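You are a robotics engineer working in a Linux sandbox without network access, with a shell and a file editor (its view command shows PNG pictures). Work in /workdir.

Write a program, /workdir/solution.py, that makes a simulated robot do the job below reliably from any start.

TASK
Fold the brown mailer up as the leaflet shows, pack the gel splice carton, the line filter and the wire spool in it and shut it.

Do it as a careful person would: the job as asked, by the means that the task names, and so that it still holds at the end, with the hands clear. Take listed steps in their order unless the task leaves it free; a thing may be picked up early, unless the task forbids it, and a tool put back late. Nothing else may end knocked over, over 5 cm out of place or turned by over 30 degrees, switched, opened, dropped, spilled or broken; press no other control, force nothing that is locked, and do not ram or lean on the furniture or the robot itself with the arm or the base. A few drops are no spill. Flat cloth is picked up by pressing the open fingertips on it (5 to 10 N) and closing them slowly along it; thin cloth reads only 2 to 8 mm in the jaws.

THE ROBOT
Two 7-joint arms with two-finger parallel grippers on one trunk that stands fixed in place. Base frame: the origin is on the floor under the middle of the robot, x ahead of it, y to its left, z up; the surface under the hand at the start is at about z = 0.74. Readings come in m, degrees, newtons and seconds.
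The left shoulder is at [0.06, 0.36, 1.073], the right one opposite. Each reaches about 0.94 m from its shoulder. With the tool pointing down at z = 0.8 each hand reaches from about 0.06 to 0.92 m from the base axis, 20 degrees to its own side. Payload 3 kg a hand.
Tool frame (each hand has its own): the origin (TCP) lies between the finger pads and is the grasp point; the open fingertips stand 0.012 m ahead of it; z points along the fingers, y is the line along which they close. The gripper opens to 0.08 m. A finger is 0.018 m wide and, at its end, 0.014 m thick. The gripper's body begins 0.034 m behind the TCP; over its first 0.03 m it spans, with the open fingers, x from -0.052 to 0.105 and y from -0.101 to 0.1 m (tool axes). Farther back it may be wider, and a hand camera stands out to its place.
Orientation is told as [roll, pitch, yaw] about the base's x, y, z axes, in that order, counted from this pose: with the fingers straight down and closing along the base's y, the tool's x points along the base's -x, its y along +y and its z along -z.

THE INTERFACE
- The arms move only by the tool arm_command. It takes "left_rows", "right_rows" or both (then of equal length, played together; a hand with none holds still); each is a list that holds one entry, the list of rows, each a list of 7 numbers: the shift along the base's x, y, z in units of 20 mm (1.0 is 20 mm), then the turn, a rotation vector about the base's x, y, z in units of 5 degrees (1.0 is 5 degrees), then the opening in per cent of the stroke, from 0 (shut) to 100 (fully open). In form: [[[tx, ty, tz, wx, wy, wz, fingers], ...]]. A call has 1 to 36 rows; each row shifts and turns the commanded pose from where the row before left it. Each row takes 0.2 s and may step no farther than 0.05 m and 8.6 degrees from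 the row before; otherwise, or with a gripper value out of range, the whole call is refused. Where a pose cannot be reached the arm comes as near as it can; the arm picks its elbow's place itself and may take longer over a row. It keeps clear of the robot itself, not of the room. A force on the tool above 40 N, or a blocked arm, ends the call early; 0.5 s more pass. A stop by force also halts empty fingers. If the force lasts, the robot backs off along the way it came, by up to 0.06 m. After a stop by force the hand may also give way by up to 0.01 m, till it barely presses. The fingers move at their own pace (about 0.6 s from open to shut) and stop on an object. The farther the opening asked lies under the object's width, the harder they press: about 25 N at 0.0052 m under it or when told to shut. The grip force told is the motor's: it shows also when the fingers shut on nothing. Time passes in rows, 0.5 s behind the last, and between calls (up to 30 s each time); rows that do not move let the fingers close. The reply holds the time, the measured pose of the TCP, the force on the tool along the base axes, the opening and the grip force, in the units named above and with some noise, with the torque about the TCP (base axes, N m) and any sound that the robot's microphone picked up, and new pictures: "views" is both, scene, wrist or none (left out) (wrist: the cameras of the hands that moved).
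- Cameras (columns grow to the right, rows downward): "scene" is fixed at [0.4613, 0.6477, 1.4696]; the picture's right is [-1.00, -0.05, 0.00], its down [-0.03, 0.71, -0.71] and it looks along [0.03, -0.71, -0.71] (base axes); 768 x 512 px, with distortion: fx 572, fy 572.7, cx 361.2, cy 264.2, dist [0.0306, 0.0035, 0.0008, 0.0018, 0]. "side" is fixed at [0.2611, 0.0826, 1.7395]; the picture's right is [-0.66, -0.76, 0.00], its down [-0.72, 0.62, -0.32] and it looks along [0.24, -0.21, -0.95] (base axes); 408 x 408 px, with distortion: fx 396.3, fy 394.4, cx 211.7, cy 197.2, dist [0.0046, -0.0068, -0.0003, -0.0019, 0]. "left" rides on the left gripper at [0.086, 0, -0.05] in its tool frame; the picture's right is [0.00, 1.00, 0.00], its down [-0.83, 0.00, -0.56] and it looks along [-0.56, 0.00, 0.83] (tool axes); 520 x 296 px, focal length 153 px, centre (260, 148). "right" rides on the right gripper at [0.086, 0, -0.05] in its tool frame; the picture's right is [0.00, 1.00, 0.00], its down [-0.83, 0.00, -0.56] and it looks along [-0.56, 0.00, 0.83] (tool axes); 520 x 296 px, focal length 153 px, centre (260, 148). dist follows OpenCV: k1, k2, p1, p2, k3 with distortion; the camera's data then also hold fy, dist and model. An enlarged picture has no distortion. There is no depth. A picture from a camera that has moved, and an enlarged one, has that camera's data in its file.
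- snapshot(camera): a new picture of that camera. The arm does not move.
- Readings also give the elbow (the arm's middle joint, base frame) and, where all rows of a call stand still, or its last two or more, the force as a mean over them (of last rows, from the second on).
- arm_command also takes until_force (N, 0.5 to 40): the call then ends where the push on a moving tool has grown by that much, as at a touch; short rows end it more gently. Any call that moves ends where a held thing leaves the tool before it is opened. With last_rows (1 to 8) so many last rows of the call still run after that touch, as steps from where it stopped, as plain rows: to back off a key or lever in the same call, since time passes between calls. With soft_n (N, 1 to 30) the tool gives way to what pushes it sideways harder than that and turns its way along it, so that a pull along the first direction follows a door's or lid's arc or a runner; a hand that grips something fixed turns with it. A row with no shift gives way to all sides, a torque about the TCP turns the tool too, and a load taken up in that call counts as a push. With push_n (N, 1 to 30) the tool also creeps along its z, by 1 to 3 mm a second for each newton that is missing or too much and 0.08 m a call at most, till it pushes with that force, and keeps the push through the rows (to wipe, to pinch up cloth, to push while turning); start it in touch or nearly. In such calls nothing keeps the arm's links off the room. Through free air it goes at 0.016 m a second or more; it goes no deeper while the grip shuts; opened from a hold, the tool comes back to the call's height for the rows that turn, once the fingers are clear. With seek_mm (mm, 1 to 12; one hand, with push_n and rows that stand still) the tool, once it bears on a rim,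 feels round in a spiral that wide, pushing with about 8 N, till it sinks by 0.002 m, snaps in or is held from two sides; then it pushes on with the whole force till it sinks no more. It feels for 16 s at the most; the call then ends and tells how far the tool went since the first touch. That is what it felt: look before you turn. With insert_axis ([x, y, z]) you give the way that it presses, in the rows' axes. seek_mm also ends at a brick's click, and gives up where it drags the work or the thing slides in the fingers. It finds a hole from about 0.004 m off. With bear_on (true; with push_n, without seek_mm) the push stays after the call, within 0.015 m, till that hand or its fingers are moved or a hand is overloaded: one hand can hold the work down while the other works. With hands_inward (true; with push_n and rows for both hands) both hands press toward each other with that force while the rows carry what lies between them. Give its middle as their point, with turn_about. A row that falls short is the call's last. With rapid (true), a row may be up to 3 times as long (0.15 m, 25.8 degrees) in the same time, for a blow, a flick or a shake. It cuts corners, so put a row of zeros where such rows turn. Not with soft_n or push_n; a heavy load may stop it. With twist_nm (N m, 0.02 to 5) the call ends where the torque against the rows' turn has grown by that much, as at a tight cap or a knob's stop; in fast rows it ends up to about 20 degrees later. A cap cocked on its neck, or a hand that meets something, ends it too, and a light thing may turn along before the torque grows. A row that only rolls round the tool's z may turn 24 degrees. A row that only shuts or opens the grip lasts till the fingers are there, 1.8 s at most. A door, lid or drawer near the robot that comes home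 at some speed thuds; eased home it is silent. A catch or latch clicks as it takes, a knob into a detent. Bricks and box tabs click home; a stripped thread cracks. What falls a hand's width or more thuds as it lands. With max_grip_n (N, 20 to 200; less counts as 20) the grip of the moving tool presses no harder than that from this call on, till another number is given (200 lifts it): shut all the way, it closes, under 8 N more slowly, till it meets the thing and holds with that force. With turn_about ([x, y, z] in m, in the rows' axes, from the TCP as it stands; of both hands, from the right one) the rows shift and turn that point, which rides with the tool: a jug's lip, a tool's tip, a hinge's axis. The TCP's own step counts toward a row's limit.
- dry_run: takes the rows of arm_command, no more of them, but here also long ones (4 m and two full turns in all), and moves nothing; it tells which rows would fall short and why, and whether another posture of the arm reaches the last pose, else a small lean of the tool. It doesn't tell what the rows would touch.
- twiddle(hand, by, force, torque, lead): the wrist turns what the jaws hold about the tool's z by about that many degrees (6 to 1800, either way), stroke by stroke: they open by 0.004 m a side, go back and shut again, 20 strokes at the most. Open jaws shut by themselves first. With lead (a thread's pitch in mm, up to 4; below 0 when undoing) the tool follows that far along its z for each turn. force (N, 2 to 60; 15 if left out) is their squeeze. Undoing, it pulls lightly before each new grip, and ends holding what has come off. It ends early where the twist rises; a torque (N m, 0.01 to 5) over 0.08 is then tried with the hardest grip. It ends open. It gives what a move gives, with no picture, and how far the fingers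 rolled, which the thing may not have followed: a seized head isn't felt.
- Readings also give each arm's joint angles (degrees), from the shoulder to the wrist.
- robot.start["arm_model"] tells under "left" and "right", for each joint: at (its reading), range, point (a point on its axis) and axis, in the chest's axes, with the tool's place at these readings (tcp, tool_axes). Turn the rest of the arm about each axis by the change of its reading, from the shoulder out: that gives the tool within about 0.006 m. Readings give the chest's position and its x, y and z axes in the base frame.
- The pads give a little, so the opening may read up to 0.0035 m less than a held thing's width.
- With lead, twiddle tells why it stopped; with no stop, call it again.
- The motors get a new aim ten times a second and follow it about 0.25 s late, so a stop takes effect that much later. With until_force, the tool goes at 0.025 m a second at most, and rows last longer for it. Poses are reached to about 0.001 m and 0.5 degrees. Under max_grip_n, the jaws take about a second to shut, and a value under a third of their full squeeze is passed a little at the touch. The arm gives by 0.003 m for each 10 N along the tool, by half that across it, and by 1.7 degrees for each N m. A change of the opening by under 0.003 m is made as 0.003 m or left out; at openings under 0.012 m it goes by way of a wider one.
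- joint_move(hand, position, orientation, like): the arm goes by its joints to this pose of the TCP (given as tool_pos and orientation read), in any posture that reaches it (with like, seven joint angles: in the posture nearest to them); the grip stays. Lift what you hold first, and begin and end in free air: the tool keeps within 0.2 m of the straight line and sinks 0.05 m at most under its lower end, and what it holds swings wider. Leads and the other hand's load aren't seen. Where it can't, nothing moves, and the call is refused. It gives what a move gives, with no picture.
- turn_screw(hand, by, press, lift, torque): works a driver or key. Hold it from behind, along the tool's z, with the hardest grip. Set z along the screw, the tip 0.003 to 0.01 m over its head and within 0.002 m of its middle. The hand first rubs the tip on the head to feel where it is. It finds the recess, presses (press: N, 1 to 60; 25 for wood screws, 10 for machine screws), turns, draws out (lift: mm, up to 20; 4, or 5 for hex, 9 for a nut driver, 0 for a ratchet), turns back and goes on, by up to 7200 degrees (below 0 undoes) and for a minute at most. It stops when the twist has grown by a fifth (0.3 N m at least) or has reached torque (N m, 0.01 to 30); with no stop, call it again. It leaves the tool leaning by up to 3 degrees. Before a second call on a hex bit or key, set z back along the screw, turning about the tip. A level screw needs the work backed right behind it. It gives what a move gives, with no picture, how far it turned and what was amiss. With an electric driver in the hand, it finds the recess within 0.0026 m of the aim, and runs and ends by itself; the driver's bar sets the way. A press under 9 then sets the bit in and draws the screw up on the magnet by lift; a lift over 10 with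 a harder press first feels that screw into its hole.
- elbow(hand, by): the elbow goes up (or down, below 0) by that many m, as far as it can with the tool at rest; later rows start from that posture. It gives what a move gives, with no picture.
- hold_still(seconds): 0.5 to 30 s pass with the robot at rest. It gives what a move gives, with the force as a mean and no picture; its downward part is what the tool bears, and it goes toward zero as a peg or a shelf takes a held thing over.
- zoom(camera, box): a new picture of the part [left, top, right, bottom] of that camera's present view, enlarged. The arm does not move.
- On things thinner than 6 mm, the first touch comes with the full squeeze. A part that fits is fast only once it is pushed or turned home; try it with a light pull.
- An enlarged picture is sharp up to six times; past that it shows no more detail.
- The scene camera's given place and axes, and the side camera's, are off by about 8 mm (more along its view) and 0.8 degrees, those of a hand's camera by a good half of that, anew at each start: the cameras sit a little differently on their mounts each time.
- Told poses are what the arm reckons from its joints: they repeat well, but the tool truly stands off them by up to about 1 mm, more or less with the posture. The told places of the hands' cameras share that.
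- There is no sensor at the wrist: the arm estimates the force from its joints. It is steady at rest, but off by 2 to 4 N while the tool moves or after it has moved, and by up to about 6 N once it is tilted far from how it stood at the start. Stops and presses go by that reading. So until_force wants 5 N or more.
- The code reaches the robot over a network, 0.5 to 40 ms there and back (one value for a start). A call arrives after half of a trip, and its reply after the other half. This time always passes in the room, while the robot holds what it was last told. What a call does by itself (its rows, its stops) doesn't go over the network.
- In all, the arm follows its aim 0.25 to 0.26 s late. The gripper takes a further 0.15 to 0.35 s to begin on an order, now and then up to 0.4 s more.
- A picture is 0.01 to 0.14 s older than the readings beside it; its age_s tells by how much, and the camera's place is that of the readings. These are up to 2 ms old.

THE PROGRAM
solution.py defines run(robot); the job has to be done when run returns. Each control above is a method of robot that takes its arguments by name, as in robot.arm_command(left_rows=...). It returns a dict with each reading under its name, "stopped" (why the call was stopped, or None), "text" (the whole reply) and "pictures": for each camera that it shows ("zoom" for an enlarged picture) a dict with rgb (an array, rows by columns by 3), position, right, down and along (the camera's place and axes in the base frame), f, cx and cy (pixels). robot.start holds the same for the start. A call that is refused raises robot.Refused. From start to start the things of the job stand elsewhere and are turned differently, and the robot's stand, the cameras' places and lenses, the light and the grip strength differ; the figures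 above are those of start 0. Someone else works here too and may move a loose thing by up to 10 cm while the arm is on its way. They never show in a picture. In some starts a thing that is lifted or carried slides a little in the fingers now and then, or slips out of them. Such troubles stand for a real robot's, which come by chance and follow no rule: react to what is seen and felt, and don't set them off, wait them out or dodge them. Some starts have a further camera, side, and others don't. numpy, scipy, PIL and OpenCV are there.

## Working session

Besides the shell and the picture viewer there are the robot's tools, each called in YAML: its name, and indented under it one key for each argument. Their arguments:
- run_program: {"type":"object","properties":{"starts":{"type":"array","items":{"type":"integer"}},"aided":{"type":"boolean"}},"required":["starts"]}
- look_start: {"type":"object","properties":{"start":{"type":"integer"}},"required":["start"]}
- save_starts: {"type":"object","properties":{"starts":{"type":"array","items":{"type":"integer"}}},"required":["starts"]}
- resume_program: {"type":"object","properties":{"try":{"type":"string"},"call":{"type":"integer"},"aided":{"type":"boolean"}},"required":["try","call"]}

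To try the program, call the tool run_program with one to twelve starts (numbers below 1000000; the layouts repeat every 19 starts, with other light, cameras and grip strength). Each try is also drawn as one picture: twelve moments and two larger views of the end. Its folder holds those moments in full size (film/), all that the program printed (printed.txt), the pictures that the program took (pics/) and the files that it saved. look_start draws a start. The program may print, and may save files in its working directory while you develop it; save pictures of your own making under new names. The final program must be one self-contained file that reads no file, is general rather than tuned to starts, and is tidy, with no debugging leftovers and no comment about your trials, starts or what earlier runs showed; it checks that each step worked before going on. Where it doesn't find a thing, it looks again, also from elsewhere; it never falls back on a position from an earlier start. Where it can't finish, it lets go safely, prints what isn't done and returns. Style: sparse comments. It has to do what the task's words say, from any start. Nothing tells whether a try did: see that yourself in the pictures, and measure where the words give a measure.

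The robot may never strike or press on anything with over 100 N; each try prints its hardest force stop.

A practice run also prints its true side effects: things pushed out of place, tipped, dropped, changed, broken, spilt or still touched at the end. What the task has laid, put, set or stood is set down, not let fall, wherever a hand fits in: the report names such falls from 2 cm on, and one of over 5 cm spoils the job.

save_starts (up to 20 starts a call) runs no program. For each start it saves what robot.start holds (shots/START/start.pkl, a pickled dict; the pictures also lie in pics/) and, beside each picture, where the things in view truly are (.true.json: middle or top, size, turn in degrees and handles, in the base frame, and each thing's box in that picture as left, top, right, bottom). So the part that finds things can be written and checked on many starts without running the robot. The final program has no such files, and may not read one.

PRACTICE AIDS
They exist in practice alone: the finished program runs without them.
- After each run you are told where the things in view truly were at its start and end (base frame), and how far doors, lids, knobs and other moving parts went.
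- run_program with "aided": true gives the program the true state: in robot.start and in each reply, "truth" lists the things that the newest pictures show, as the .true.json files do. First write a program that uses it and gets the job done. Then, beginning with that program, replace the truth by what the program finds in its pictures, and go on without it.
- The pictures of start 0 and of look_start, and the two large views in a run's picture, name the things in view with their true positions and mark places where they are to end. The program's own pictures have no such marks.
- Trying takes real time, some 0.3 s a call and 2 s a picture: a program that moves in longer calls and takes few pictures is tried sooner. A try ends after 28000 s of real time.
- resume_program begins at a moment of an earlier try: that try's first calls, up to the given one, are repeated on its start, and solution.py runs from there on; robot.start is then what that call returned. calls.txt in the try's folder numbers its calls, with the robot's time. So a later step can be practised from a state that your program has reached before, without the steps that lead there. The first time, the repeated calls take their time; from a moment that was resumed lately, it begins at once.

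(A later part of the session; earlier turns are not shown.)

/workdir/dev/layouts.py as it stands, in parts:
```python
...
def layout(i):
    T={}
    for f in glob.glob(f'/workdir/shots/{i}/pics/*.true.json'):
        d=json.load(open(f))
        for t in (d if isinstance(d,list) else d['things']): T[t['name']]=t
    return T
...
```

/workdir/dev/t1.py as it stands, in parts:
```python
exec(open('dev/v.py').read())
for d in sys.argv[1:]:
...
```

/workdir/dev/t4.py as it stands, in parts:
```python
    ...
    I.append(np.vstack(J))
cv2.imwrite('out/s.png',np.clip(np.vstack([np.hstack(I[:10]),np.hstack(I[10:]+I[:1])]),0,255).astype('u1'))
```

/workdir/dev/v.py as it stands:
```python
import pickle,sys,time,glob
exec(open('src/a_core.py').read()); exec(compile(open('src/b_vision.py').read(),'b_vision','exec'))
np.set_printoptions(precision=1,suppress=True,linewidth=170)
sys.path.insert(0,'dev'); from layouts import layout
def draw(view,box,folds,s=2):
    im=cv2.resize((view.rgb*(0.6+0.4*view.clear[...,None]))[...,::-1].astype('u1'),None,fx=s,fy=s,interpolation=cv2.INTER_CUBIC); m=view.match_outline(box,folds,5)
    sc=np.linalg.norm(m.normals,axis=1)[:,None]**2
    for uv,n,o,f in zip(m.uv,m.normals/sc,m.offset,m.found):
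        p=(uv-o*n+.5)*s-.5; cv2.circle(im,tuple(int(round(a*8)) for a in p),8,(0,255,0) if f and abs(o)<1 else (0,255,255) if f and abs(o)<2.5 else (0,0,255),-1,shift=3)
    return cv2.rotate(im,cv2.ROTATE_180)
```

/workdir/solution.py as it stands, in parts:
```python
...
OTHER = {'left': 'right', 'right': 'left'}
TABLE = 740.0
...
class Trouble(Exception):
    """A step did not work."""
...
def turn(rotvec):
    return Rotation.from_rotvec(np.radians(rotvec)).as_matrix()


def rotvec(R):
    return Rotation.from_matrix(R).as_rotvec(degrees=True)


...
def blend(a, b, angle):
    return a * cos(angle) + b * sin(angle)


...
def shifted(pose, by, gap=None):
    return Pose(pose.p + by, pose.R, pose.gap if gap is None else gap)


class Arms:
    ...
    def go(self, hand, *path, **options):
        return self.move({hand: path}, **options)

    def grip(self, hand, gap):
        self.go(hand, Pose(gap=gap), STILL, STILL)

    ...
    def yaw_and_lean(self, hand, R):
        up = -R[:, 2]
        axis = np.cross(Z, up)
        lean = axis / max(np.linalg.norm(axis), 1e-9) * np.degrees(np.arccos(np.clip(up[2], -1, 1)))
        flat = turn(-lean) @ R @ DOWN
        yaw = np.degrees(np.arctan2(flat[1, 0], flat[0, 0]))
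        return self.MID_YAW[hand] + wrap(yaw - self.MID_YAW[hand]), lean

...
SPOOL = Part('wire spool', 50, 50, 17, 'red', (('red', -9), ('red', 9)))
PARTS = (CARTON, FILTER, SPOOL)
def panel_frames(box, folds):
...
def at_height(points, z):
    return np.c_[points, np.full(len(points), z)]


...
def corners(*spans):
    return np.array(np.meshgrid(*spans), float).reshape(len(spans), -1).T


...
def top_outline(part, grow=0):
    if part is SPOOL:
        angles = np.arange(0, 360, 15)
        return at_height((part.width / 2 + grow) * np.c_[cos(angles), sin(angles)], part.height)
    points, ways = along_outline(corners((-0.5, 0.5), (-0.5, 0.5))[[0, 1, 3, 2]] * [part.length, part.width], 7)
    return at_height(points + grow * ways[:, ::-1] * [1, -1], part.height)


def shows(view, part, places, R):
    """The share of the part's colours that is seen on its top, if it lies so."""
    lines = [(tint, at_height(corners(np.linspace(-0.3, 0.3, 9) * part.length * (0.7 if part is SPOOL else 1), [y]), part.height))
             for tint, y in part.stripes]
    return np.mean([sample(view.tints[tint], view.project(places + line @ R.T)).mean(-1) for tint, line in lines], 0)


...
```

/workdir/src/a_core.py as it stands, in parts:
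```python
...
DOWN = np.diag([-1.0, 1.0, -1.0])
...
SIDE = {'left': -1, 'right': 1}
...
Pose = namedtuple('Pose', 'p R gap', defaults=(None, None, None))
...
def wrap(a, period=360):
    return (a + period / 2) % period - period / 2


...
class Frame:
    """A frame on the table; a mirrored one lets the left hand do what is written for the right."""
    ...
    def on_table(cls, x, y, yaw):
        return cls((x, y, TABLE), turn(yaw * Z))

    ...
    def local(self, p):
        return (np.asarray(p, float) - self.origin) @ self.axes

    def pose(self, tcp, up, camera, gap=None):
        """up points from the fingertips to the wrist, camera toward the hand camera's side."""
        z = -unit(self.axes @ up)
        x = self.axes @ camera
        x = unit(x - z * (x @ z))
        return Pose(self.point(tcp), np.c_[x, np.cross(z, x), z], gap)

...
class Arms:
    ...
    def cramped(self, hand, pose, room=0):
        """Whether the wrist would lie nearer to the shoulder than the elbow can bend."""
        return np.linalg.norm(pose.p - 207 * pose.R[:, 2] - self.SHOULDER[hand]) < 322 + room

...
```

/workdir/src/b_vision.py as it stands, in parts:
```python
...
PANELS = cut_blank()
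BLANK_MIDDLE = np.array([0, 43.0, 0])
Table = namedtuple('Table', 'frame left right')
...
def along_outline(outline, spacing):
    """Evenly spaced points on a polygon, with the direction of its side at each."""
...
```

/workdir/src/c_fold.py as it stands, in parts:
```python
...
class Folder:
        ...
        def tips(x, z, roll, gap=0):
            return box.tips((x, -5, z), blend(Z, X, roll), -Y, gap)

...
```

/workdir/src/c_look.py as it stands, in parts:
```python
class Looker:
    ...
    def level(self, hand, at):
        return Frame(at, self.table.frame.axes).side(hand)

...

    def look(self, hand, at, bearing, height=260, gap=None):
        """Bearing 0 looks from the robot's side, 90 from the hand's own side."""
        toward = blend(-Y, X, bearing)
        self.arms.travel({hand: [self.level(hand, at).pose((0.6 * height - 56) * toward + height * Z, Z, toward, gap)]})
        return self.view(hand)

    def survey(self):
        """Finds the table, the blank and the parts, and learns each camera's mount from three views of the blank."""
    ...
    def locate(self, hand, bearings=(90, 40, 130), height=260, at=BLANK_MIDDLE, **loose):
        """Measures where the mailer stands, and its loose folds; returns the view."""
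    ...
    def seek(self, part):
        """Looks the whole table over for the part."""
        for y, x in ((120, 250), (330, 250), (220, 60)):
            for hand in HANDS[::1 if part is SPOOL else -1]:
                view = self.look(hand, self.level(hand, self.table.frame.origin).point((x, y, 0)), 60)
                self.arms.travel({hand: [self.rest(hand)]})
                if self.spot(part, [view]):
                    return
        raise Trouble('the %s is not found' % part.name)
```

run_program:
  starts: [12]
  aided: true

```text
start 12: the program ran to its end; ended at 191 s after 142 calls; force stops 1, the hardest at 43 N; side effects: none; picture: runs/050_start12/film.png
truly, at the start (base frame, m): brown mailer middle [0.554, 0.042, 0.741], turned 148.0 degrees; gel splice carton middle [0.696, -0.29, 0.748], turned 11.0 degrees; brown mailer inside top [0.552, 0.039, 0.743], turned 148.0 degrees; line filter middle [0.555, -0.294, 0.749], turned 88.0 degrees; wire spool middle [0.606, 0.26, 0.748], turned -86.0 degrees; brown mailer right front ear middle [0.506, 0.17, 0.741], turned to -0.0 degrees (shut 90.0, open 0.0); brown mailer front wall middle [0.598, 0.114, 0.741], turned to 0.0 degrees (shut 90.0, open 0.0); brown mailer right outer wall middle [0.45, 0.106, 0.741], turned to -0.0 degrees (shut 90.0, open 0.0); brown mailer right wall top middle [0.419, 0.126, 0.741], turned to -0.0 degrees (shut 90.0, open 0.0); brown mailer left front ear middle [0.689, 0.057, 0.741], turned to -0.0 degrees (shut 90.0, open 0.0); brown mailer right inner wall middle [0.388, 0.145, 0.741], turned to -0.0 degrees (shut 90.0, open 0.0); brown mailer left lid wing middle [0.552, -0.154, 0.741], turned to 0.0 degrees (shut 90.0, open 0.0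); brown mailer right back ear middle [0.418, 0.028, 0.741], turned to 0.0 degrees (shut 90.0, open 0.0); brown mailer left outer wall middle [0.658, -0.022, 0.741], turned to -0.0 degrees (shut 90.0, open 0.0); brown mailer back wall middle [0.509, -0.03, 0.741], turned to -0.0 degrees (shut 90.0, open 0.0); brown mailer left back ear middle [0.601, -0.085, 0.741], turned to 0.0 degrees (shut 90.0, open 0.0)
truly, at the end (base frame, m): brown mailer middle [0.523, 0.031, 0.741], turned 155.0 degrees; gel splice carton middle [0.696, -0.29, 0.748], turned 11.0 degrees; brown mailer inside top [0.522, 0.027, 0.743], turned 155.0 degrees; line filter middle [0.555, -0.294, 0.749], turned 88.0 degrees; wire spool middle [0.606, 0.26, 0.748], turned -86.0 degrees; brown mailer tuck flap middle [0.418, -0.194, 0.742], turned to -0.0 degrees (shut 90.0, open 0.0); brown mailer right front ear middle [0.461, 0.152, 0.742], turned to 0.1 degrees (shut 90.0, open 0.0); brown mailer left lid wing middle [0.544, -0.164, 0.742], turned to 0.2 degrees (shut 90.0, open 0.0); brown mailer lid middle [0.452, -0.122, 0.742], turned to 0.0 degrees (shut 90.0, open 0.0); brown mailer right inner wall middle [0.347, 0.114, 0.742], turned to -0.0 degrees (shut 90.0, open 0.0); brown mailer right wall top middle [0.379, 0.098, 0.742], turned to -0.0 degrees (shut 90.0, open 0.0); brown mailer right outer wall middle [0.413, 0.083, 0.742], turned to 0.0 degrees (shut 90.0, open 0.0); brown mailer front wall middle [0.559, 0.108, 0.742], turned to 0.1 degrees (shut 90.0, open 0.0); brown mailer right lid wing middle [0.36, -0.078, 0.742], turned to 0.1 degrees (shut 90.0, open 0.0); brown mailer left back ear middle [0.585, -0.09, 0.742], turned to 0.1 degrees (shut 90.0, open 0.0); brown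 mailer back wall middle [0.487, -0.046, 0.741], turned to -0.0 degrees (shut 90.0, open 0.0)
truly, parts that move: brown mailer right front ear turns from 90 (shut) to 0 (open) degrees: -0 at the start, -0 to 0.1 on the way, 0.1 at the end; brown mailer front wall turns from 90 (shut) to 0 (open) degrees: 0 at the start, 0 to 0.1 on the way, 0.1 at the end; brown mailer right outer wall turns from 90 (shut) to 0 (open) degrees: -0 at the start, -0 to 0.1 on the way, 0 at the end; brown mailer right wall top turns from 90 (shut) to 0 (open) degrees: -0 at the start, -0 to -0 on the way, -0 at the end; brown mailer left front ear turns from 90 (shut) to 0 (open) degrees: -0 at the start, -0 to -0 on the way, 0 at the end; brown mailer right inner wall turns from 90 (shut) to 0 (open) degrees: -0 at the start, -0 to -0 on the way, -0 at the end; brown mailer left lid wing turns from 90 (shut) to 0 (open) degrees: 0 at the start, 0 to 0.2 on the way, 0.2 at the end; brown mailer right back ear turns from 90 (shut) to 0 (open) degrees: 0 at the start, 0 to 0.1 on the way, 0.1 at the end
(np.int64(-332), np.int64(412)) [335.4  -0.  740. ] -89.93913625388579 [552.4  43.7 740. ] 148.68629394969642 [array([ 4.5,  0.8, -1.7,  0.2, -0.1,  0.3]), array([ 2.3,  1.5, -6.2, -0.7,  0.1, -0.3])]
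gel splice carton True [ 696.4 -287.   740. ] -167.00000000000003 (np.float64(0.77), np.float32(0.82))
line filter True [ 556.1 -291.8  740. ] 88.99999999999999 (np.float64(0.8), np.float32(0.75))
wire spool True [608.1 261.  740. ] 0.0 (np.float64(0.9), np.float32(0.91))
(0, 0) 25 12 4 2 -> [ 2.8 -0.5  0. ] 4.0 [-1.   3.4 12. ] [ 0.8  1.4 11.3]
(0, 0) -25 12 4 5 -> [-0.2 -1.1  0. ] -3.0 [-1.7  2.7 10.7] [3.2 0.6 8.7]
(0, 0) 25 6 4 4 -> [ 1.5 -1.2  0. ] 2.2 [4.1 1.5 5.4] [2.7 2.3 7.3]
(0, 0) -25 22 4 3 -> [0.1 2.5 0. ] -3.8 [-4.2  6.  22.1] [-2.1  0.9 19.5]
(0, -30) 0 6 4 3 -> [  1.3 -15.2   0. ] 0.1 [0.1 1.7 6.4] [3.9 1.7 6.7]
a hand ran into something: stopped in row 5 (left hand): the force on the tool passed its limit at 43 N (th
(0, 30) 0 22 3 3 -> [2.8 9.8 0. ] -0.0 [-1.8  6.9 21.8] [1.9 1.2 1.3]
(30, 0) 0 12 4 3 -> [16.3  0.9  0. ] 0.1 [-1.6  2.  12.1] [ 0.7  8.  12. ]
(-30, 0) 0 12 1.5 3 -> [-13.9   1.8   0. ] -0.2 [-1.   3.8 10.6] [ 0.6 -3.7  9.8]
(0, -30) 25 12 3 2 -> [  3.5 -21.8   0. ] 6.5 [-0.9  4.3 11.2] [ 5.3  2.5 10.2]
gel splice carton 120 [ 693.6 -288.8  740. ] -168.0 (np.float64(0.62), np.float32(0.88))
gel splice carton 50 [ 688.1 -290.   740. ] -169.0 (np.float64(0.64), np.float32(0.84))
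line filter 120 [ 554.1 -293.8  740. ] 87.99999999999999 (np.float64(0.9), np.float32(0.77))
line filter 50 [ 496.9 -284.8  740. ] 113.0 (np.float64(0.95), np.float32(0.36))
wire spool 120 [606.1 261.7 740. ] 0.0 (np.float64(0.81), np.float32(0.98))
wire spool 50 [605.4 261.7 740. ] 0.0 (np.float64(0.77), np.float32(1.0))
```

save_starts:
  starts: [19,38,57,76,95,30,49,68]

```text
shots/19: start.pkl, pics/000_scene.true.json, pics/000_right.true.json, pics/000_left.true.json, pics/000_side.true.json
shots/38: start.pkl, pics/000_scene.true.json, pics/000_right.true.json, pics/000_left.true.json, pics/000_side.true.json
shots/57: start.pkl, pics/000_scene.true.json, pics/000_right.true.json, pics/000_left.true.json, pics/000_side.true.json
shots/76: start.pkl, pics/000_scene.true.json, pics/000_right.true.json, pics/000_left.true.json, pics/000_side.true.json
shots/95: start.pkl, pics/000_scene.true.json, pics/000_right.true.json, pics/000_left.true.json, pics/000_side.true.json
shots/30: start.pkl, pics/000_scene.true.json, pics/000_right.true.json, pics/000_left.true.json, pics/000_side.true.json
shots/49: start.pkl, pics/000_scene.true.json, pics/000_right.true.json, pics/000_left.true.json, pics/000_side.true.json
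shots/68: start.pkl, pics/000_scene.true.json, pics/000_right.true.json, pics/000_left.true.json, pics/000_side.true.json
```

```bash
cd /workdir; python3 - <<'E'
import sys,pickle; sys.path.insert(0,'dev'); from layouts import *
for i in (0,19,38,57,76,95,11,30,49,68):
    T=layout(i); s=pickle.load(open(f'shots/{i}/start.pkl','rb'))
    print(i,[(T[n]['centre'],T[n]['yaw']) for n in('brown mailer','gel splice carton','wire spool') if n in T],s['chest position'],s['left_tool_pos'])
E
```

```text
0 [([0.452, 0.021, 0.741], -118.0), ([0.517, -0.306, 0.748], -95.0), ([0.643, 0.288, 0.748], 145.0)] [0.0, -0.0001, 1.0731] [0.6022, 0.186, 1.0042]
19 [([0.452, 0.021, 0.741], -118.0), ([0.517, -0.306, 0.748], -95.0), ([0.643, 0.288, 0.748], 145.0)] [-0.0001, 0.0001, 1.0731] [0.6258, 0.1604, 1.0765]
38 [([0.452, 0.021, 0.741], -118.0), ([0.517, -0.306, 0.748], -95.0), ([0.643, 0.288, 0.748], 145.0)] [-0.0, -0.0001, 1.0732] [0.5723, 0.2316, 1.0425]
57 [([0.452, 0.021, 0.741], -118.0), ([0.517, -0.306, 0.748], -95.0), ([0.643, 0.288, 0.748], 145.0)] [0.0, -0.0002, 1.0731] [0.6652, 0.1751, 1.0416]
76 [([0.452, 0.021, 0.741], -118.0), ([0.516, -0.306, 0.748], -95.0), ([0.643, 0.287, 0.748], 145.0)] [0.0001, 0.0001, 1.0729] [0.592, 0.1926, 1.0286]
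95 [([0.452, 0.021, 0.741], -118.0), ([0.517, -0.306, 0.748], -95.0), ([0.643, 0.288, 0.748], 145.0)] [0.0, 0.0, 1.0731] [0.5861, 0.2078, 1.0577]
11 [([0.38, -0.103, 0.741], -72.0), ([0.611, -0.259, 0.748], -18.0), ([0.492, 0.223, 0.748], 154.0)] [-0.0, -0.0, 1.0729] [0.4054, 0.0598, 1.0762]
30 [([0.38, -0.103, 0.741], -72.0), ([0.611, -0.259, 0.748], -18.0), ([0.492, 0.223, 0.748], 154.0)] [-0.0001, 0.0002, 1.073] [0.5691, 0.1033, 1.0401]
49 [([0.38, -0.103, 0.741], -72.0), ([0.611, -0.259, 0.748], -18.0), ([0.492, 0.223, 0.748], 154.0)] [-0.0001, -0.0, 1.0731] [0.5176, 0.0775, 0.9843]
68 [([0.38, -0.103, 0.741], -72.0), ([0.611, -0.259, 0.748], -18.0), ([0.492, 0.223, 0.748], 154.0)] [-0.0001, -0.0, 1.0729] [0.5409, 0.1178, 1.0088]
```

```bash
cd /workdir; cat > src/d_place.py <<'E'


Push = namedtuple('Push', 'hand finger poses')
Hold = namedtuple('Hold', 'hand p R square')
LEAFLET = 475
STAND = 190
SCOOP_DEPTH = 103


def flat(points):
    return points[..., 0] + 1j * points[..., 1]


def spatial(points, z=0):
    return np.stack(np.broadcast_arrays(points.real, points.imag, z), -1)


BLANK_POINTS = np.concatenate([flat(along_outline(p.outline, 20)[0]) for p in PANELS.values()])
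BLANK_HULL = flat(cv2.convexHull(np.vstack([p.outline for p in PANELS.values()]).astype(np.float32))[:, 0])


class Pusher:
    """Plans fingertip pushes on the flat blank's edges.

    Points are complex numbers in the table's frame, and a pose is the blank's origin and its turn (radians).
    """
    CENTRE, SPREAD = 54j, 142
    EDGES = [(200 - 46.5j, 1j), (200 + 46.5j, -1j), (226.5 - 25j, -1), (226.5 + 25j, -1), (131.8 - 80j, -1), (131.8 + 82j, -1),
             (62 - 117.7j, 1j), (30 - 117.7j, 1j), (72 + 242j, -1), (30 + 278.4j, -1j), (278.4j, -1j)]

    def __init__(self, table, arms, goal):
        self.table, self.arms, self.goal = table, arms, goal

    def placed(self, origin, angle):
        miss = origin + 55 * np.exp(1j * angle) - 55 - self.goal
        return abs(miss.real) < 22 and abs(miss.imag) < 4 and abs(angle) < np.radians(5)

    def cost(self, origin, angle):
        miss = origin + self.CENTRE * (np.exp(1j * angle) - 1) - self.goal
        return np.sqrt((miss.real / 3) ** 2 + miss.imag ** 2 + (self.SPREAD * wrap(angle, 2 * np.pi)) ** 2)

    def overstep(self, origin, angle):
        hull = origin[:, None] + np.exp(1j * angle)[:, None] * BLANK_HULL
        near = max(-80, STAND - self.table.frame.origin[0])
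        out = [near - hull.imag, hull.imag - LEAFLET + 10, self.table.left - 40 - hull.real, hull.real - self.table.right - 30]
        return np.max(out, (0, 2)).clip(0)

    def options(self, origin, angle):
        """A steady push turns the blank about a fixed point, set by the lever about its centre of friction."""
        travel = np.r_[-9, 0:20:2, 20:250:10]
        for point, normal in self.EDGES + [(-np.conj(p), -np.conj(n)) for p, n in self.EDGES]:
            for slant in (-0.2, 0, 0.2):
                lever, force = point - self.CENTRE, normal * np.exp(1j * slant)
                spin = (np.conj(lever) * force).imag / self.SPREAD ** 2 + 1e-9
                pivot = self.CENTRE + 1j * force / spin
                turned = spin * travel.clip(0) / abs(force + 1j * spin * lever)
                heading = np.exp(1j * (angle + turned))
                origins = origin + np.exp(1j * angle) * pivot - heading * pivot
                inward = heading * normal
                finger = origins + heading * point - inward * (14 * abs(inward.real) + 9 * abs(inward.imag) - travel.clip(None, 0))
                yield finger, origins, angle + turned

    def best(self, origin, angle):
        choices = []
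        for finger, origins, angles in self.options(origin, angle):
            hand = 'right' if finger[0].real > origin.real else 'left'
            tcp = self.table.frame.point(spatial(finger, 13))
            barred = self.arms.cramped(hand, Pose(tcp, DOWN)) | (tcp[:, 0] < STAND + 15) | (finger.imag > LEAFLET - 30)
            barred |= SIDE[hand] * (finger - origins).real < -110
            over = self.overstep(origins, angles)
            cost = self.cost(origins, angles) + 4 * (np.maximum.accumulate(over) - over[0]) + 1e6 * barred.cumsum()
            n = 3 + cost[2:].argmin()
            choices.append((cost[n - 1], Push(hand, finger[:n], list(zip(origins[:n], wrap(angles[:n], 2 * np.pi))))))
        return min(choices, key=lambda c: c[0])[1]

    def plan(self, origin, angle):
        pushes = []
        while not self.placed(origin, angle) and len(pushes) < 14:
            pushes.append(self.best(origin, angle))
            origin, angle = pushes[-1].poses[-1]
        return pushes
E
python3 - <<'E'
s=open('/workdir/src/a_core.py').read()
s=s.replace("return np.linalg.norm(pose.p - 207 * pose.R[:, 2] - self.SHOULDER[hand]) < 322 + room","return np.linalg.norm(pose.p - 207 * pose.R[:, 2] - self.SHOULDER[hand], axis=-1) < 322 + room")
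open('/workdir/src/a_core.py','w').write(s)
E
cat > dev/t6.py <<'E'
exec(open('dev/v.py').read()); exec(open('src/c_look.py').read()); exec(compile(open('src/d_place.py').read(),'d','exec'))
A=Arms.__new__(Arms); I=[]
for i in range(19):
    T=layout(i); m=T['brown mailer']; b=Frame.on_table(m['centre'][0]*1000,m['centre'][1]*1000,m['yaw'])
    edge={2:388,12:335,16:234,4:337}.get(i, max(215,b.point(spatial(BLANK_HULL))[:,0].min()-8)); my=b.point(BLANK_MIDDLE)[1]
    tb=Table(Frame.on_table(edge,0,-90),-my*.7-330,-my*.7+400); g=np.clip((tb.left+tb.right)/2-35,-25,25)+103j
    t=time.time(); P=Pusher(tb,A,g).plan(flat(tb.frame.local(b.origin)),np.radians(wrap(b.yaw+90)))
    print(i,round(edge),[(p.hand[0],len(p.finger),round(np.degrees(p.poses[-1][1]))) for p in P],round(time.time()-t,2))
    if i in(0,2,3,5,6,12,13,11):
        im=np.full((330,400,3),255,'u1'); px=lambda z:np.c_[200+z.real/2,270-z.imag/2].astype('i4')
        cv2.rectangle(im,tuple(px(np.array([tb.left+0j]))[0].tolist()),tuple(px(np.array([tb.right+484j]))[0].tolist()),(0,0,0))
        for k,p in enumerate(P):
            c=(int(255*k/len(P)),100,255-int(255*k/len(P))); o,a=p.poses[-1]; cv2.polylines(im,[px(o+np.exp(1j*a)*BLANK_HULL)],True,c); cv2.polylines(im,[px(p.finger)],False,c,3)
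        cv2.putText(im,str(i),(5,20),0,.6,0,2); I.append(im)
cv2.imwrite('out/s.png',np.vstack([np.hstack(I[:4]),np.hstack(I[4:])]))
E
python3 dev/t6.py
```

```text
0 293 [('l', 25, 1)] 0.01
1 222 [('r', 16, -3)] 0.01
2 388 [('l', 34, 122), ('r', 34, 78), ('r', 30, 42), ('r', 29, 6), ('l', 13, 1)] 0.03
3 235 [('l', 34, -98), ('l', 34, -55), ('l', 34, -9), ('r', 25, 2), ('l', 10, 0)] 0.03
4 337 [('l', 13, -1)] 0.01
5 281 [('r', 31, -1)] 0.01
6 263 [('r', 34, -116), ('r', 34, -70), ('r', 34, -26), ('l', 29, 0)] 0.02
7 356 [('l', 23, 7), ('r', 14, -1), ('r', 13, -1)] 0.02
8 317 [('l', 13, 0), ('l', 11, 0)] 0.01
9 234 [('l', 17, 4)] 0.01
10 262 [('r', 25, 0), ('l', 16, -1), ('l', 6, -1)] 0.02
11 230 [('r', 23, 0), ('l', 10, -1)] 0.01
12 335 [('r', 34, -76), ('r', 28, -42), ('l', 34, -1), ('r', 14, 2), ('r', 9, 0)] 0.03
13 248 [('l', 27, -1)] 0.01
14 215 [('l', 25, 2)] 0.01
15 241 [('l', 22, 2), ('l', 13, 2)] 0.01
16 234 [('l', 21, -7), ('r', 13, -2), ('l', 13, 1)] 0.02
17 263 [('r', 24, -2)] 0.01
18 249 [('l', 19, -7), ('r', 14, 0)] 0.01
```

View /workdir/out/s.png

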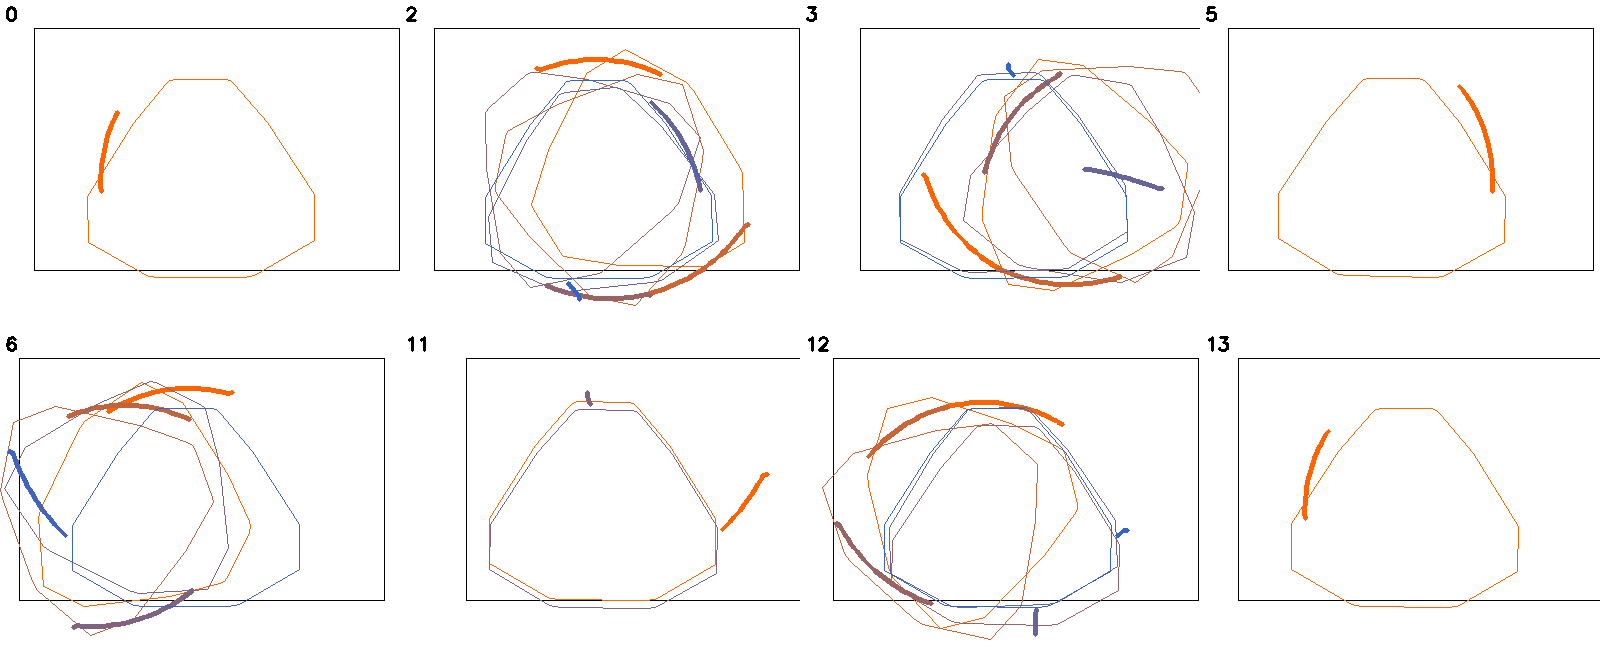

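```bash
cd /workdir; python3 - <<'E'
s=open('src/d_place.py').read()
s=s.replace("""        return np.max(out, (0, 2)).clip(0)
""","""        drift = abs((origin + self.CENTRE * np.exp(1j * angle) - self.goal).real) - 45
        return np.max(out, (0, 2)).clip(0) + drift.clip(0)
""")
s+='''

def gripper_blocks(gap):
    """Boxes in the tool's frame that hold the fingers, the body, the camera and the wrist."""
    half = gap / 2
    blocks = [((-21, 21), (-100, 100), (-64, -34)), ((-52, 32), (-100, 100), (-110, -42)), ((0, 102), (-16, 16), (-110, -35)),
              ((-55, 55), (-55, 55), (-300, -100))]
    for s in (-1, 1):
        blocks += [((-9, 9), sorted((s * half, s * (half + 14))), (-8, 12)), ((-11, 11), sorted((s * half, s * (half + 26))), (-34, -8))]
    return np.array(blocks, float)


def clearance(pose, obstacles):
    blocks, points = gripper_blocks(pose.gap), Frame(pose.p, pose.R).local(obstacles)[:, None]
    out = np.maximum(blocks[..., 0] - points, points - blocks[..., 1])
    return (np.linalg.norm(out.clip(0), axis=2) + out.max(2).clip(None, 0)).min()


class Placer(Looker):
    """Brings the blank to the table's edge and handles the parts."""

    def side_of(self, point):
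        return 'right' if self.table.frame.local(point)[0] > self.goal.real else 'left'

    def obstacles(self, but):
        points = [self.table.frame.point([(x, LEAFLET + z / 2, z) for x in range(-240, 280, 10) for z in range(0, 240, 20)])]
        points += [place.point(top_outline(part, grow)) for part, place in self.places.items() if part is not but for grow in (0, -10)]
        for name, frame in panel_frames(self.box, self.folds).items():
            outline = frame.point(at_height(along_outline(PANELS[name].outline, 8)[0], 1.5))
            points.append(outline[outline[:, 2] > TABLE + 8])
        return np.vstack(points)

    def grasp_on(self, part, hand):
        """The best grasp, and whether it is square: upright and across the part's width."""
        place, obstacles, choices = self.places[part], self.obstacles(part), []
        for angle in range(0, 360, 30 if part is SPOOL else 90):
            yaw = wrap(place.yaw + angle)
            across = part is SPOOL or angle % 180 == 0
            gap = min(80, (part.width if across else part.length) + 16)
            for shift in (0, 7, -7, 14, -14) if across and part is not SPOOL else (0,):
                for lean in (0, -12, 12, -24, 24, -36) if abs(yaw + 35 * SIDE[hand] * -1) <= 115 else ():
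                    frame = Frame.on_table(*place.origin[:2], yaw)
                    pose = frame.tips((shift, 0, 8.5), blend(Z, -X, lean), -X, gap)
                    flaws = 3 * (not across) + abs(lean) / 6 + abs(shift) / 14 + abs(yaw) / 200
                    score = min(clearance(pose, obstacles), 5) * 3 - flaws - 100 * self.arms.cramped(hand, shifted(pose, 15 * Z))
                    choices.append((score, pose, across and not lean))
        score, pose, square = max(choices, key=lambda c: c[0])
        if score < -25:
            raise Trouble('the %s lies where no hand can take it' % part.name)
        return pose, square

    def over(self, hand, pose):
        """Takes the hand above the pose by a way that stays high."""
        aim, high = self.arms.aim[hand], TABLE + 240
        way = [shifted(aim, (high - aim.p[2]) * Z), shifted(pose, (high - pose.p[2]) * Z)]
        self.arms.travel({hand: [*way, pose] if self.folds and np.linalg.norm((aim.p - pose.p)[:2]) > 60 else [pose]})

    def take(self, part):
        """Looks at the part from close by, grips it and makes sure that it is held."""
        arms = self.arms
        for _ in range(6):
            place = self.places[part]
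            hand = self.side_of(place.origin)
            self.use(hand)
            grasp, _ = self.grasp_on(part, hand)
            self.over(hand, shifted(grasp, 115 * Z))
            if not self.spot(part, [self.view(hand)], place.origin):
                self.seek(part)
                continue
            hover, (grasp, square) = grasp, self.grasp_on(part, hand)
            if np.linalg.norm(grasp.p - hover.p) > 25 or np.linalg.norm(rotvec(grasp.R @ hover.R.T)) > 40:
                continue
            place = self.places[part]
            arms.travel({hand: [shifted(grasp, 60 * Z), shifted(grasp, 28 * Z)]})
            if shows(self.view(hand), part, place.origin, place.axes) > 0.45:
                if arms.go(hand, grasp, step=5, until_force=10):
                    width = part.width if grasp.gap < part.width + 17 else part.length
                    arms.grip(hand, width - 6)
                    if abs(arms.width(hand) - width + 1.3) < 2.8:
                        return Hold(hand, place.local(grasp.p), place.axes.T @ grasp.R, square)
                    arms.grip(hand, grasp.gap)
            arms.go(hand, shifted(arms.aim[hand], 15 * Z), step=15)
        raise Trouble('the %s cannot be gripped' % part.name)

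    def use(self, hand):
        """Sends the other hand to its rest."""
        rest = self.rest(OTHER[hand])
        if np.linalg.norm(self.arms.aim[OTHER[hand]].p - rest.p) > 30:
            self.over(OTHER[hand], rest)

    def holding(self, hold, place, lift=0):
        """The hand's pose with the held part at that place."""
        return Pose(place.point(hold.p + lift * Z), place.axes @ hold.R)

    def still_held(self, hand):
        return self.arms.width(hand) > self.arms.aim[hand].gap + 2

    def park(self, part, busy):
        """Sets the part down on a bare spot, clear of the busy points."""
        arms, frame = self.arms, self.table.frame
        hold = self.take(part)
        hand, start = hold.hand, self.places[part]
        spots = flat(corners(np.arange(self.table.left + 20, self.table.right - 42, 10), np.arange(50, LEAFLET - 45, 10)))
        others = np.array([flat(frame.local(p.origin)) for other, p in self.places.items() if other is not part])
        room = np.minimum(abs(spots[:, None] - busy).min(1), abs(spots[:, None] - others).min(1) - 25)
        score = room.clip(None, 100) - 0.04 * abs(spots - flat(frame.local(start.origin)))
        obstacles = self.obstacles(part)
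        turns = [arms.yaw_and_lean(hand, arms.aim[hand].R)[0]] if part is SPOOL else start.yaw - frame.yaw + np.arange(-450, 451, 180)
        yaw = start.yaw - min(turns, key=lambda t: abs(arms.yaw_and_lean(hand, arms.aim[hand].R)[0] - t - 20 * SIDE[hand]))
        for spot in spots[np.argsort(-score)]:
            place = Frame.on_table(*frame.point(spatial(spot))[:2], yaw)
            down = self.holding(hold, place)._replace(gap=arms.aim[hand].gap + 20)
            if clearance(down, obstacles) > 8 and not arms.cramped(hand, down, 40):
                break
        arms.go(hand, shifted(arms.aim[hand], 30 * Z), step=15)
        arms.travel({hand: [self.holding(hold, place, 30)]})
        held = self.still_held(hand)
        if held:
            arms.go(hand, self.holding(hold, place, 12), step=15)
            arms.go(hand, self.holding(hold, place, 0.5), step=4, until_force=8)
            self.places[part] = place
        arms.grip(hand, down.gap)
        arms.go(hand, shifted(arms.aim[hand], 40 * Z), step=20)
        self.over(hand, shifted(arms.aim[hand], 75 * Z))
        if not self.spot(part, [self.view(hand)], place.origin):
            self.seek(part)

    def work_zone(self):
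        """Where the blank and the fingertips will sweep over the table while it is folded."""
        hands = np.array([240, 265, 285, 285 + 25j, 285 - 25j, 180 + 86j, 170 + 125j, 160 - 85j])
        points = np.r_[BLANK_POINTS, hands, -hands.conj()]
        return np.concatenate([points + self.goal.real + 1j * y for y in np.linspace(SCOOP_DEPTH, self.depth, 4)])

    def place_blank(self):
        """Pushes the blank till its front wall overhangs the table's edge, first moving what lies in its way."""
        arms, frame = self.arms, self.table.frame
        pusher, parked = Pusher(self.table, arms, self.goal), []
        for _ in range(30):
            pushes = pusher.plan(flat(frame.local(self.box.origin)), np.radians(wrap(self.box.yaw - frame.yaw)))
            busy = np.concatenate([self.work_zone(), *[push.finger for push in pushes],
                                   *[o + np.exp(1j * a) * BLANK_POINTS for push in pushes for o, a in push.poses[::3]]])
            blocking = [part for part, place in self.places.items() if parked.count(part) < 2
                        and abs(flat(frame.local(place.origin)) - busy).min() < part.length / 2 + 22]
            if blocking:
                parked.append(blocking[0])
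                self.park(blocking[0], busy)
                self.use(self.side_of(self.box.origin))
                self.locate(self.side_of(self.box.origin), (0, 60, 100))
            elif pushes:
                self.push(pushes[0])
                self.locate(pushes[0].hand, (0, 60, 100))
            else:
                return
        raise Trouble('the blank does not come to the table edge')

    def push(self, push):
        arms, hand = self.arms, push.hand
        way = [self.table.frame.tips(p, Z, -Y, 0) for p in spatial(push.finger, 1)]
        self.use(hand)
        arms.travel({hand: [shifted(way[0], 70 * Z), shifted(way[0], 30 * Z)]})
        arms.go(hand, shifted(way[0], 12 * Z), step=10)
        if arms.go(hand, way[0], step=3, until_force=8):
            arms.go(hand, *way[1:], step=5, until_force=14)
        arms.go(hand, shifted(arms.aim[hand], 30 * Z), step=15)

    def set_up(self):
        views = self.survey()
        table = self.table
        self.goal = np.clip((table.left + table.right) / 2 - 35, -25, 25) + 1j * SCOOP_DEPTH
        self.depth = np.clip(440 - table.frame.origin[0], SCOOP_DEPTH, 170)
        for part in PARTS:
            if not self.spot(part, views):
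                self.seek(part)
'''
s=s.replace("abs(yaw + 35 * SIDE[hand] * -1) <= 115","abs(yaw - 25 * SIDE[hand]) <= 115")
open('src/d_place.py','w').write(s)
s=open('src/c_look.py').read()
s=s.replace("""                view = self.look(hand, self.level(hand, self.table.frame.origin).point((x, y, 0)), 60)
                self.arms.travel({hand: [self.rest(hand)]})
""","""                self.use(hand)
                view = self.look(hand, self.level(hand, self.table.frame.origin).point((x, y, 0)), 60)
""")
open('src/c_look.py','w').write(s)
E
python3 dev/t6.py | sed -n '3p;4p;7p;13p'
git mv 2>/dev/null; mv src/c_fold.py src/e_fold.py
cat > dev/s3.py <<'E'
np.set_printoptions(precision=1, suppress=True, linewidth=170)
class J(Placer):
    def report(s,view,fit): print('  seen',s.table.frame.local(fit.box.origin)[:2],'%.1f a%.2f t%.0f'%(wrap(fit.box.yaw-s.table.frame.yaw),fit.agree['all'],s.arms.last['time_s']))
    def push(s,p): print('push',p.hand,np.round(p.finger[0]),np.round(p.poses[-1][0]),round(np.degrees(p.poses[-1][1]))); super().push(p)
    def park(s,p,b): a=s.table.frame.local(s.places[p].origin); super().park(p,b); print('park',p.name,a[:2],s.table.frame.local(s.places[p].origin)[:2],round(s.places[p].yaw))
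def run(robot):
    j=J(robot); j.set_up(); print(j.table[1:],j.table.frame.origin,j.goal,j.depth); j.place_blank()
E
cat src/[a-d]*.py dev/s3.py > solution.py; python3 -m py_compile solution.py
```

```text
2 388 [('r', 34, 123), ('l', 34, 78), ('r', 30, 41), ('r', 31, 1)] 0.03
3 235 [('r', 29, -105), ('r', 18, -90), ('r', 34, -44), ('l', 33, -7), ('r', 15, 0), ('r', 13, 1)] 0.04
6 263 [('l', 34, -117), ('r', 30, -79), ('l', 25, -54), ('l', 34, -9), ('r', 14, -1), ('l', 12, -2), ('r', 6, -1)] 0.05
12 335 [('r', 27, -90), ('l', 34, -46), ('l', 34, 0)] 0.02
```

```bash
cd /workdir; python3 - <<'E'
s=open('src/d_place.py').read()
a=s.index("        turns = [arms.yaw_and_lean"); b=s.index("        for spot in spots[np.argsort")
s=s[:a]+"""        yaw = min(frame.yaw + np.arange(90, 450, 30 if part is SPOOL else 180),
                  key=lambda yaw: abs(arms.yaw_and_lean(hand, turn(yaw * Z) @ hold.R)[0] - 10 * SIDE[hand]))
"""+s[b:]
def cut(s,name,nxt):
    a=s.index("    def "+name); b=s.index("    def "+nxt); return s[:a]+s[b:],s[a:b]
s,over=cut(s,'over(','take('); s,use=cut(s,'use(','holding(')
open('src/d_place.py','w').write(s)
s=open('src/c_look.py').read()
s=s.replace("    def look(",over+use+"    def look(")
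open('src/c_look.py','w').write(s)
E
cat src/[a-d]*.py dev/s3.py > solution.py; python3 -m py_compile solution.py; python3 -m pyflakes solution.py 2>&1 | head
```

```text
python3.13: No module named pyflakes
```

run_program:
  starts: [2]
  aided: true

```text
start 2: the program crashed; ended at 124 s after 77 calls; force stops 0; side effects: none; picture: runs/052_start2/film.png
truly, at the start (base frame, m): brown mailer middle [0.677, -0.007, 0.741], turned 77.0 degrees; gel splice carton middle [0.495, -0.335, 0.748], turned -173.0 degrees; brown mailer inside top [0.673, -0.006, 0.743], turned 77.0 degrees; line filter middle [0.489, -0.259, 0.749], turned 50.0 degrees; wire spool middle [0.593, 0.19, 0.748], turned 37.0 degrees; brown mailer left inner wall middle [0.634, -0.197, 0.741], turned to -0.0 degrees (shut 90.0, open 0.0); brown mailer left wall top middle [0.642, -0.162, 0.741], turned to -0.0 degrees (shut 90.0, open 0.0); brown mailer left outer wall middle [0.65, -0.126, 0.741], turned to -0.0 degrees (shut 90.0, open 0.0); brown mailer right lid wing middle [0.535, 0.129, 0.741], turned to 0.0 degrees (shut 90.0, open 0.0); brown mailer left back ear middle [0.572, -0.094, 0.741], turned to 0.0 degrees (shut 90.0, open 0.0); brown mailer left front ear middle [0.735, -0.13, 0.741], turned to -0.0 degrees (shut 90.0, open 0.0); brown mailer right back ear middle [0.619, 0.116, 0.741], turned to 0.0 degrees (shut 90.0, open 0.0); brown mailer tuck flap middle [0.435, 0.047, 0.741], turned to -0.0 degrees (shut 90.0, open 0.0); brown mailer lid middle [0.513, 0.03, 0.741], turned to -0.0 degrees (shut 90.0, open 0.0); brown mailer left lid wing middle [0.491, -0.069, 0.741], turned to 0.0 degrees (shut 90.0, open 0.0); brown mailer back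 wall middle [0.594, 0.012, 0.741], turned to -0.0 degrees (shut 90.0, open 0.0)
truly, at the end (base frame, m): brown mailer middle [0.581, -0.062, 0.741], turned 1.0 degrees; gel splice carton middle [0.577, -0.367, 0.748], turned 179.0 degrees; brown mailer inside top [0.581, -0.058, 0.743], turned 1.0 degrees; line filter middle [0.702, -0.337, 0.749], turned 0.0 degrees; wire spool middle [0.626, 0.314, 0.748], turned 37.0 degrees; brown mailer right inner wall middle [0.776, -0.057, 0.742], turned to 0.0 degrees (shut 90.0, open 0.0); brown mailer right wall top middle [0.74, -0.058, 0.742], turned to -0.0 degrees (shut 90.0, open 0.0); brown mailer right back ear middle [0.687, 0.024, 0.742], turned to 0.0 degrees (shut 90.0, open 0.0); brown mailer right outer wall middle [0.703, -0.059, 0.742], turned to 0.0 degrees (shut 90.0, open 0.0); brown mailer right lid wing middle [0.679, 0.109, 0.742], turned to 0.0 degrees (shut 90.0, open 0.0); brown mailer right front ear middle [0.691, -0.143, 0.742], turned to 0.0 degrees (shut 90.0, open 0.0); brown mailer back wall middle [0.579, 0.023, 0.741], turned to -0.0 degrees (shut 90.0, open 0.0); leaflet middle [0.958, -0.055, 0.873], turned -84.0 degrees; brown mailer lid middle [0.577, 0.107, 0.742], turned to 0.0 degrees (shut 90.0, open 0.0); brown mailer front wall middle [0.584, -0.147, 0.742], turned to 0.0 degrees (shut 90.0, open 0.0); brown mailer left front ear middle [0.476, -0.148, 0.742], turned to 0.0 degrees (shut 90.0, open 0.0)
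truly, parts that move: brown mailer left inner wall turns from 90 (shut) to 0 (open) degrees: -0 at the start, -0 to -0 on the way, -0 at the end; brown mailer left wall top turns from 90 (shut) to 0 (open) degrees: -0 at the start, -0 to -0 on the way, 0 at the end; brown mailer left outer wall turns from 90 (shut) to 0 (open) degrees: -0 at the start, -0 to -0 on the way, 0 at the end; brown mailer right lid wing turns from 90 (shut) to 0 (open) degrees: 0 at the start, 0 to 0 on the way, 0 at the end; brown mailer left back ear turns from 90 (shut) to 0 (open) degrees: 0 at the start, 0 to 0 on the way, 0 at the end; brown mailer left front ear turns from 90 (shut) to 0 (open) degrees: -0 at the start, -0 to -0 on the way, 0 at the end; brown mailer right back ear turns from 90 (shut) to 0 (open) degrees: 0 at the start, 0 to 0 on the way, 0 at the end; brown mailer tuck flap turns from 90 (shut) to 0 (open) degrees: -0 at the start, -0 to -0 on the way, -0 at the end
(np.int64(-332), np.int64(412)) [387.2  -0.  740. ] (5+103j) 103.0
park gel splice carton [337.1 107.3] [369. 189.] -1
  seen [  8.5 291.3] 167.2 a0.99 t39
park line filter [258.8 102.8] [338.8 313. ] -179
  seen [  8.4 291.3] 167.2 a0.98 t58
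park wire spool [-190.   207.7] [-312.7  240. ] 0
  seen [  8.4 291.5] 167.2 a0.99 t80
push right (218+313j) (14+205j) 124
  seen [ -4.5 212. ] 127.0 a0.98 t104
push left (-182+328j) (85+175j) 81
Traceback (most recent call last):
  File "solution.py", line 942, in run
    j=J(robot); j.set_up(); print(j.table[1:],j.table.frame.origin,j.goal,j.depth); j.place_blank()
                                                                                    ~~~~~~~~~~~~~^^
  File "solution.py", line 912, in place_blank
    self.push(pushes[0])
    ~~~~~~~~~^^^^^^^^^^^
  File "solution.py", line 939, in push
    def push(s,p): print('push',p.hand,np.round(p.finger[0]),np.round(p.poses[-1][0]),round(np.degrees(p.poses[-1][1]))); super().push(p)
                                                                                                                          ~~~~~~~~~~~~^^^
  File "solution.py", line 925, in push
    arms.go(hand, *way[1:], step=5, until_force=14)
    ~~~~~~~^^^^^^^^^^^^^^^^^^^^^^^^^^^^^^^^^^^^^^^^
  File "solution.py", line 174, in go
    return self.move({hand: path}, **options)
           ~~~~~~~~~^^^^^^^^^^^^^^^^^^^^^^^^^
  File "solution.py", line 167, in move
    raise Trouble('a pose is out of reach: ' + [l for l in self.last['text'].split('\n') if 'out of reach' in l][0][:200])
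<run_path>.Trouble: a pose is out of reach: left hand out of reach, approached as far as the arm can: row 24 (row 24: the arm is stretched; short by 0.004 m and 0.0 degrees)
```

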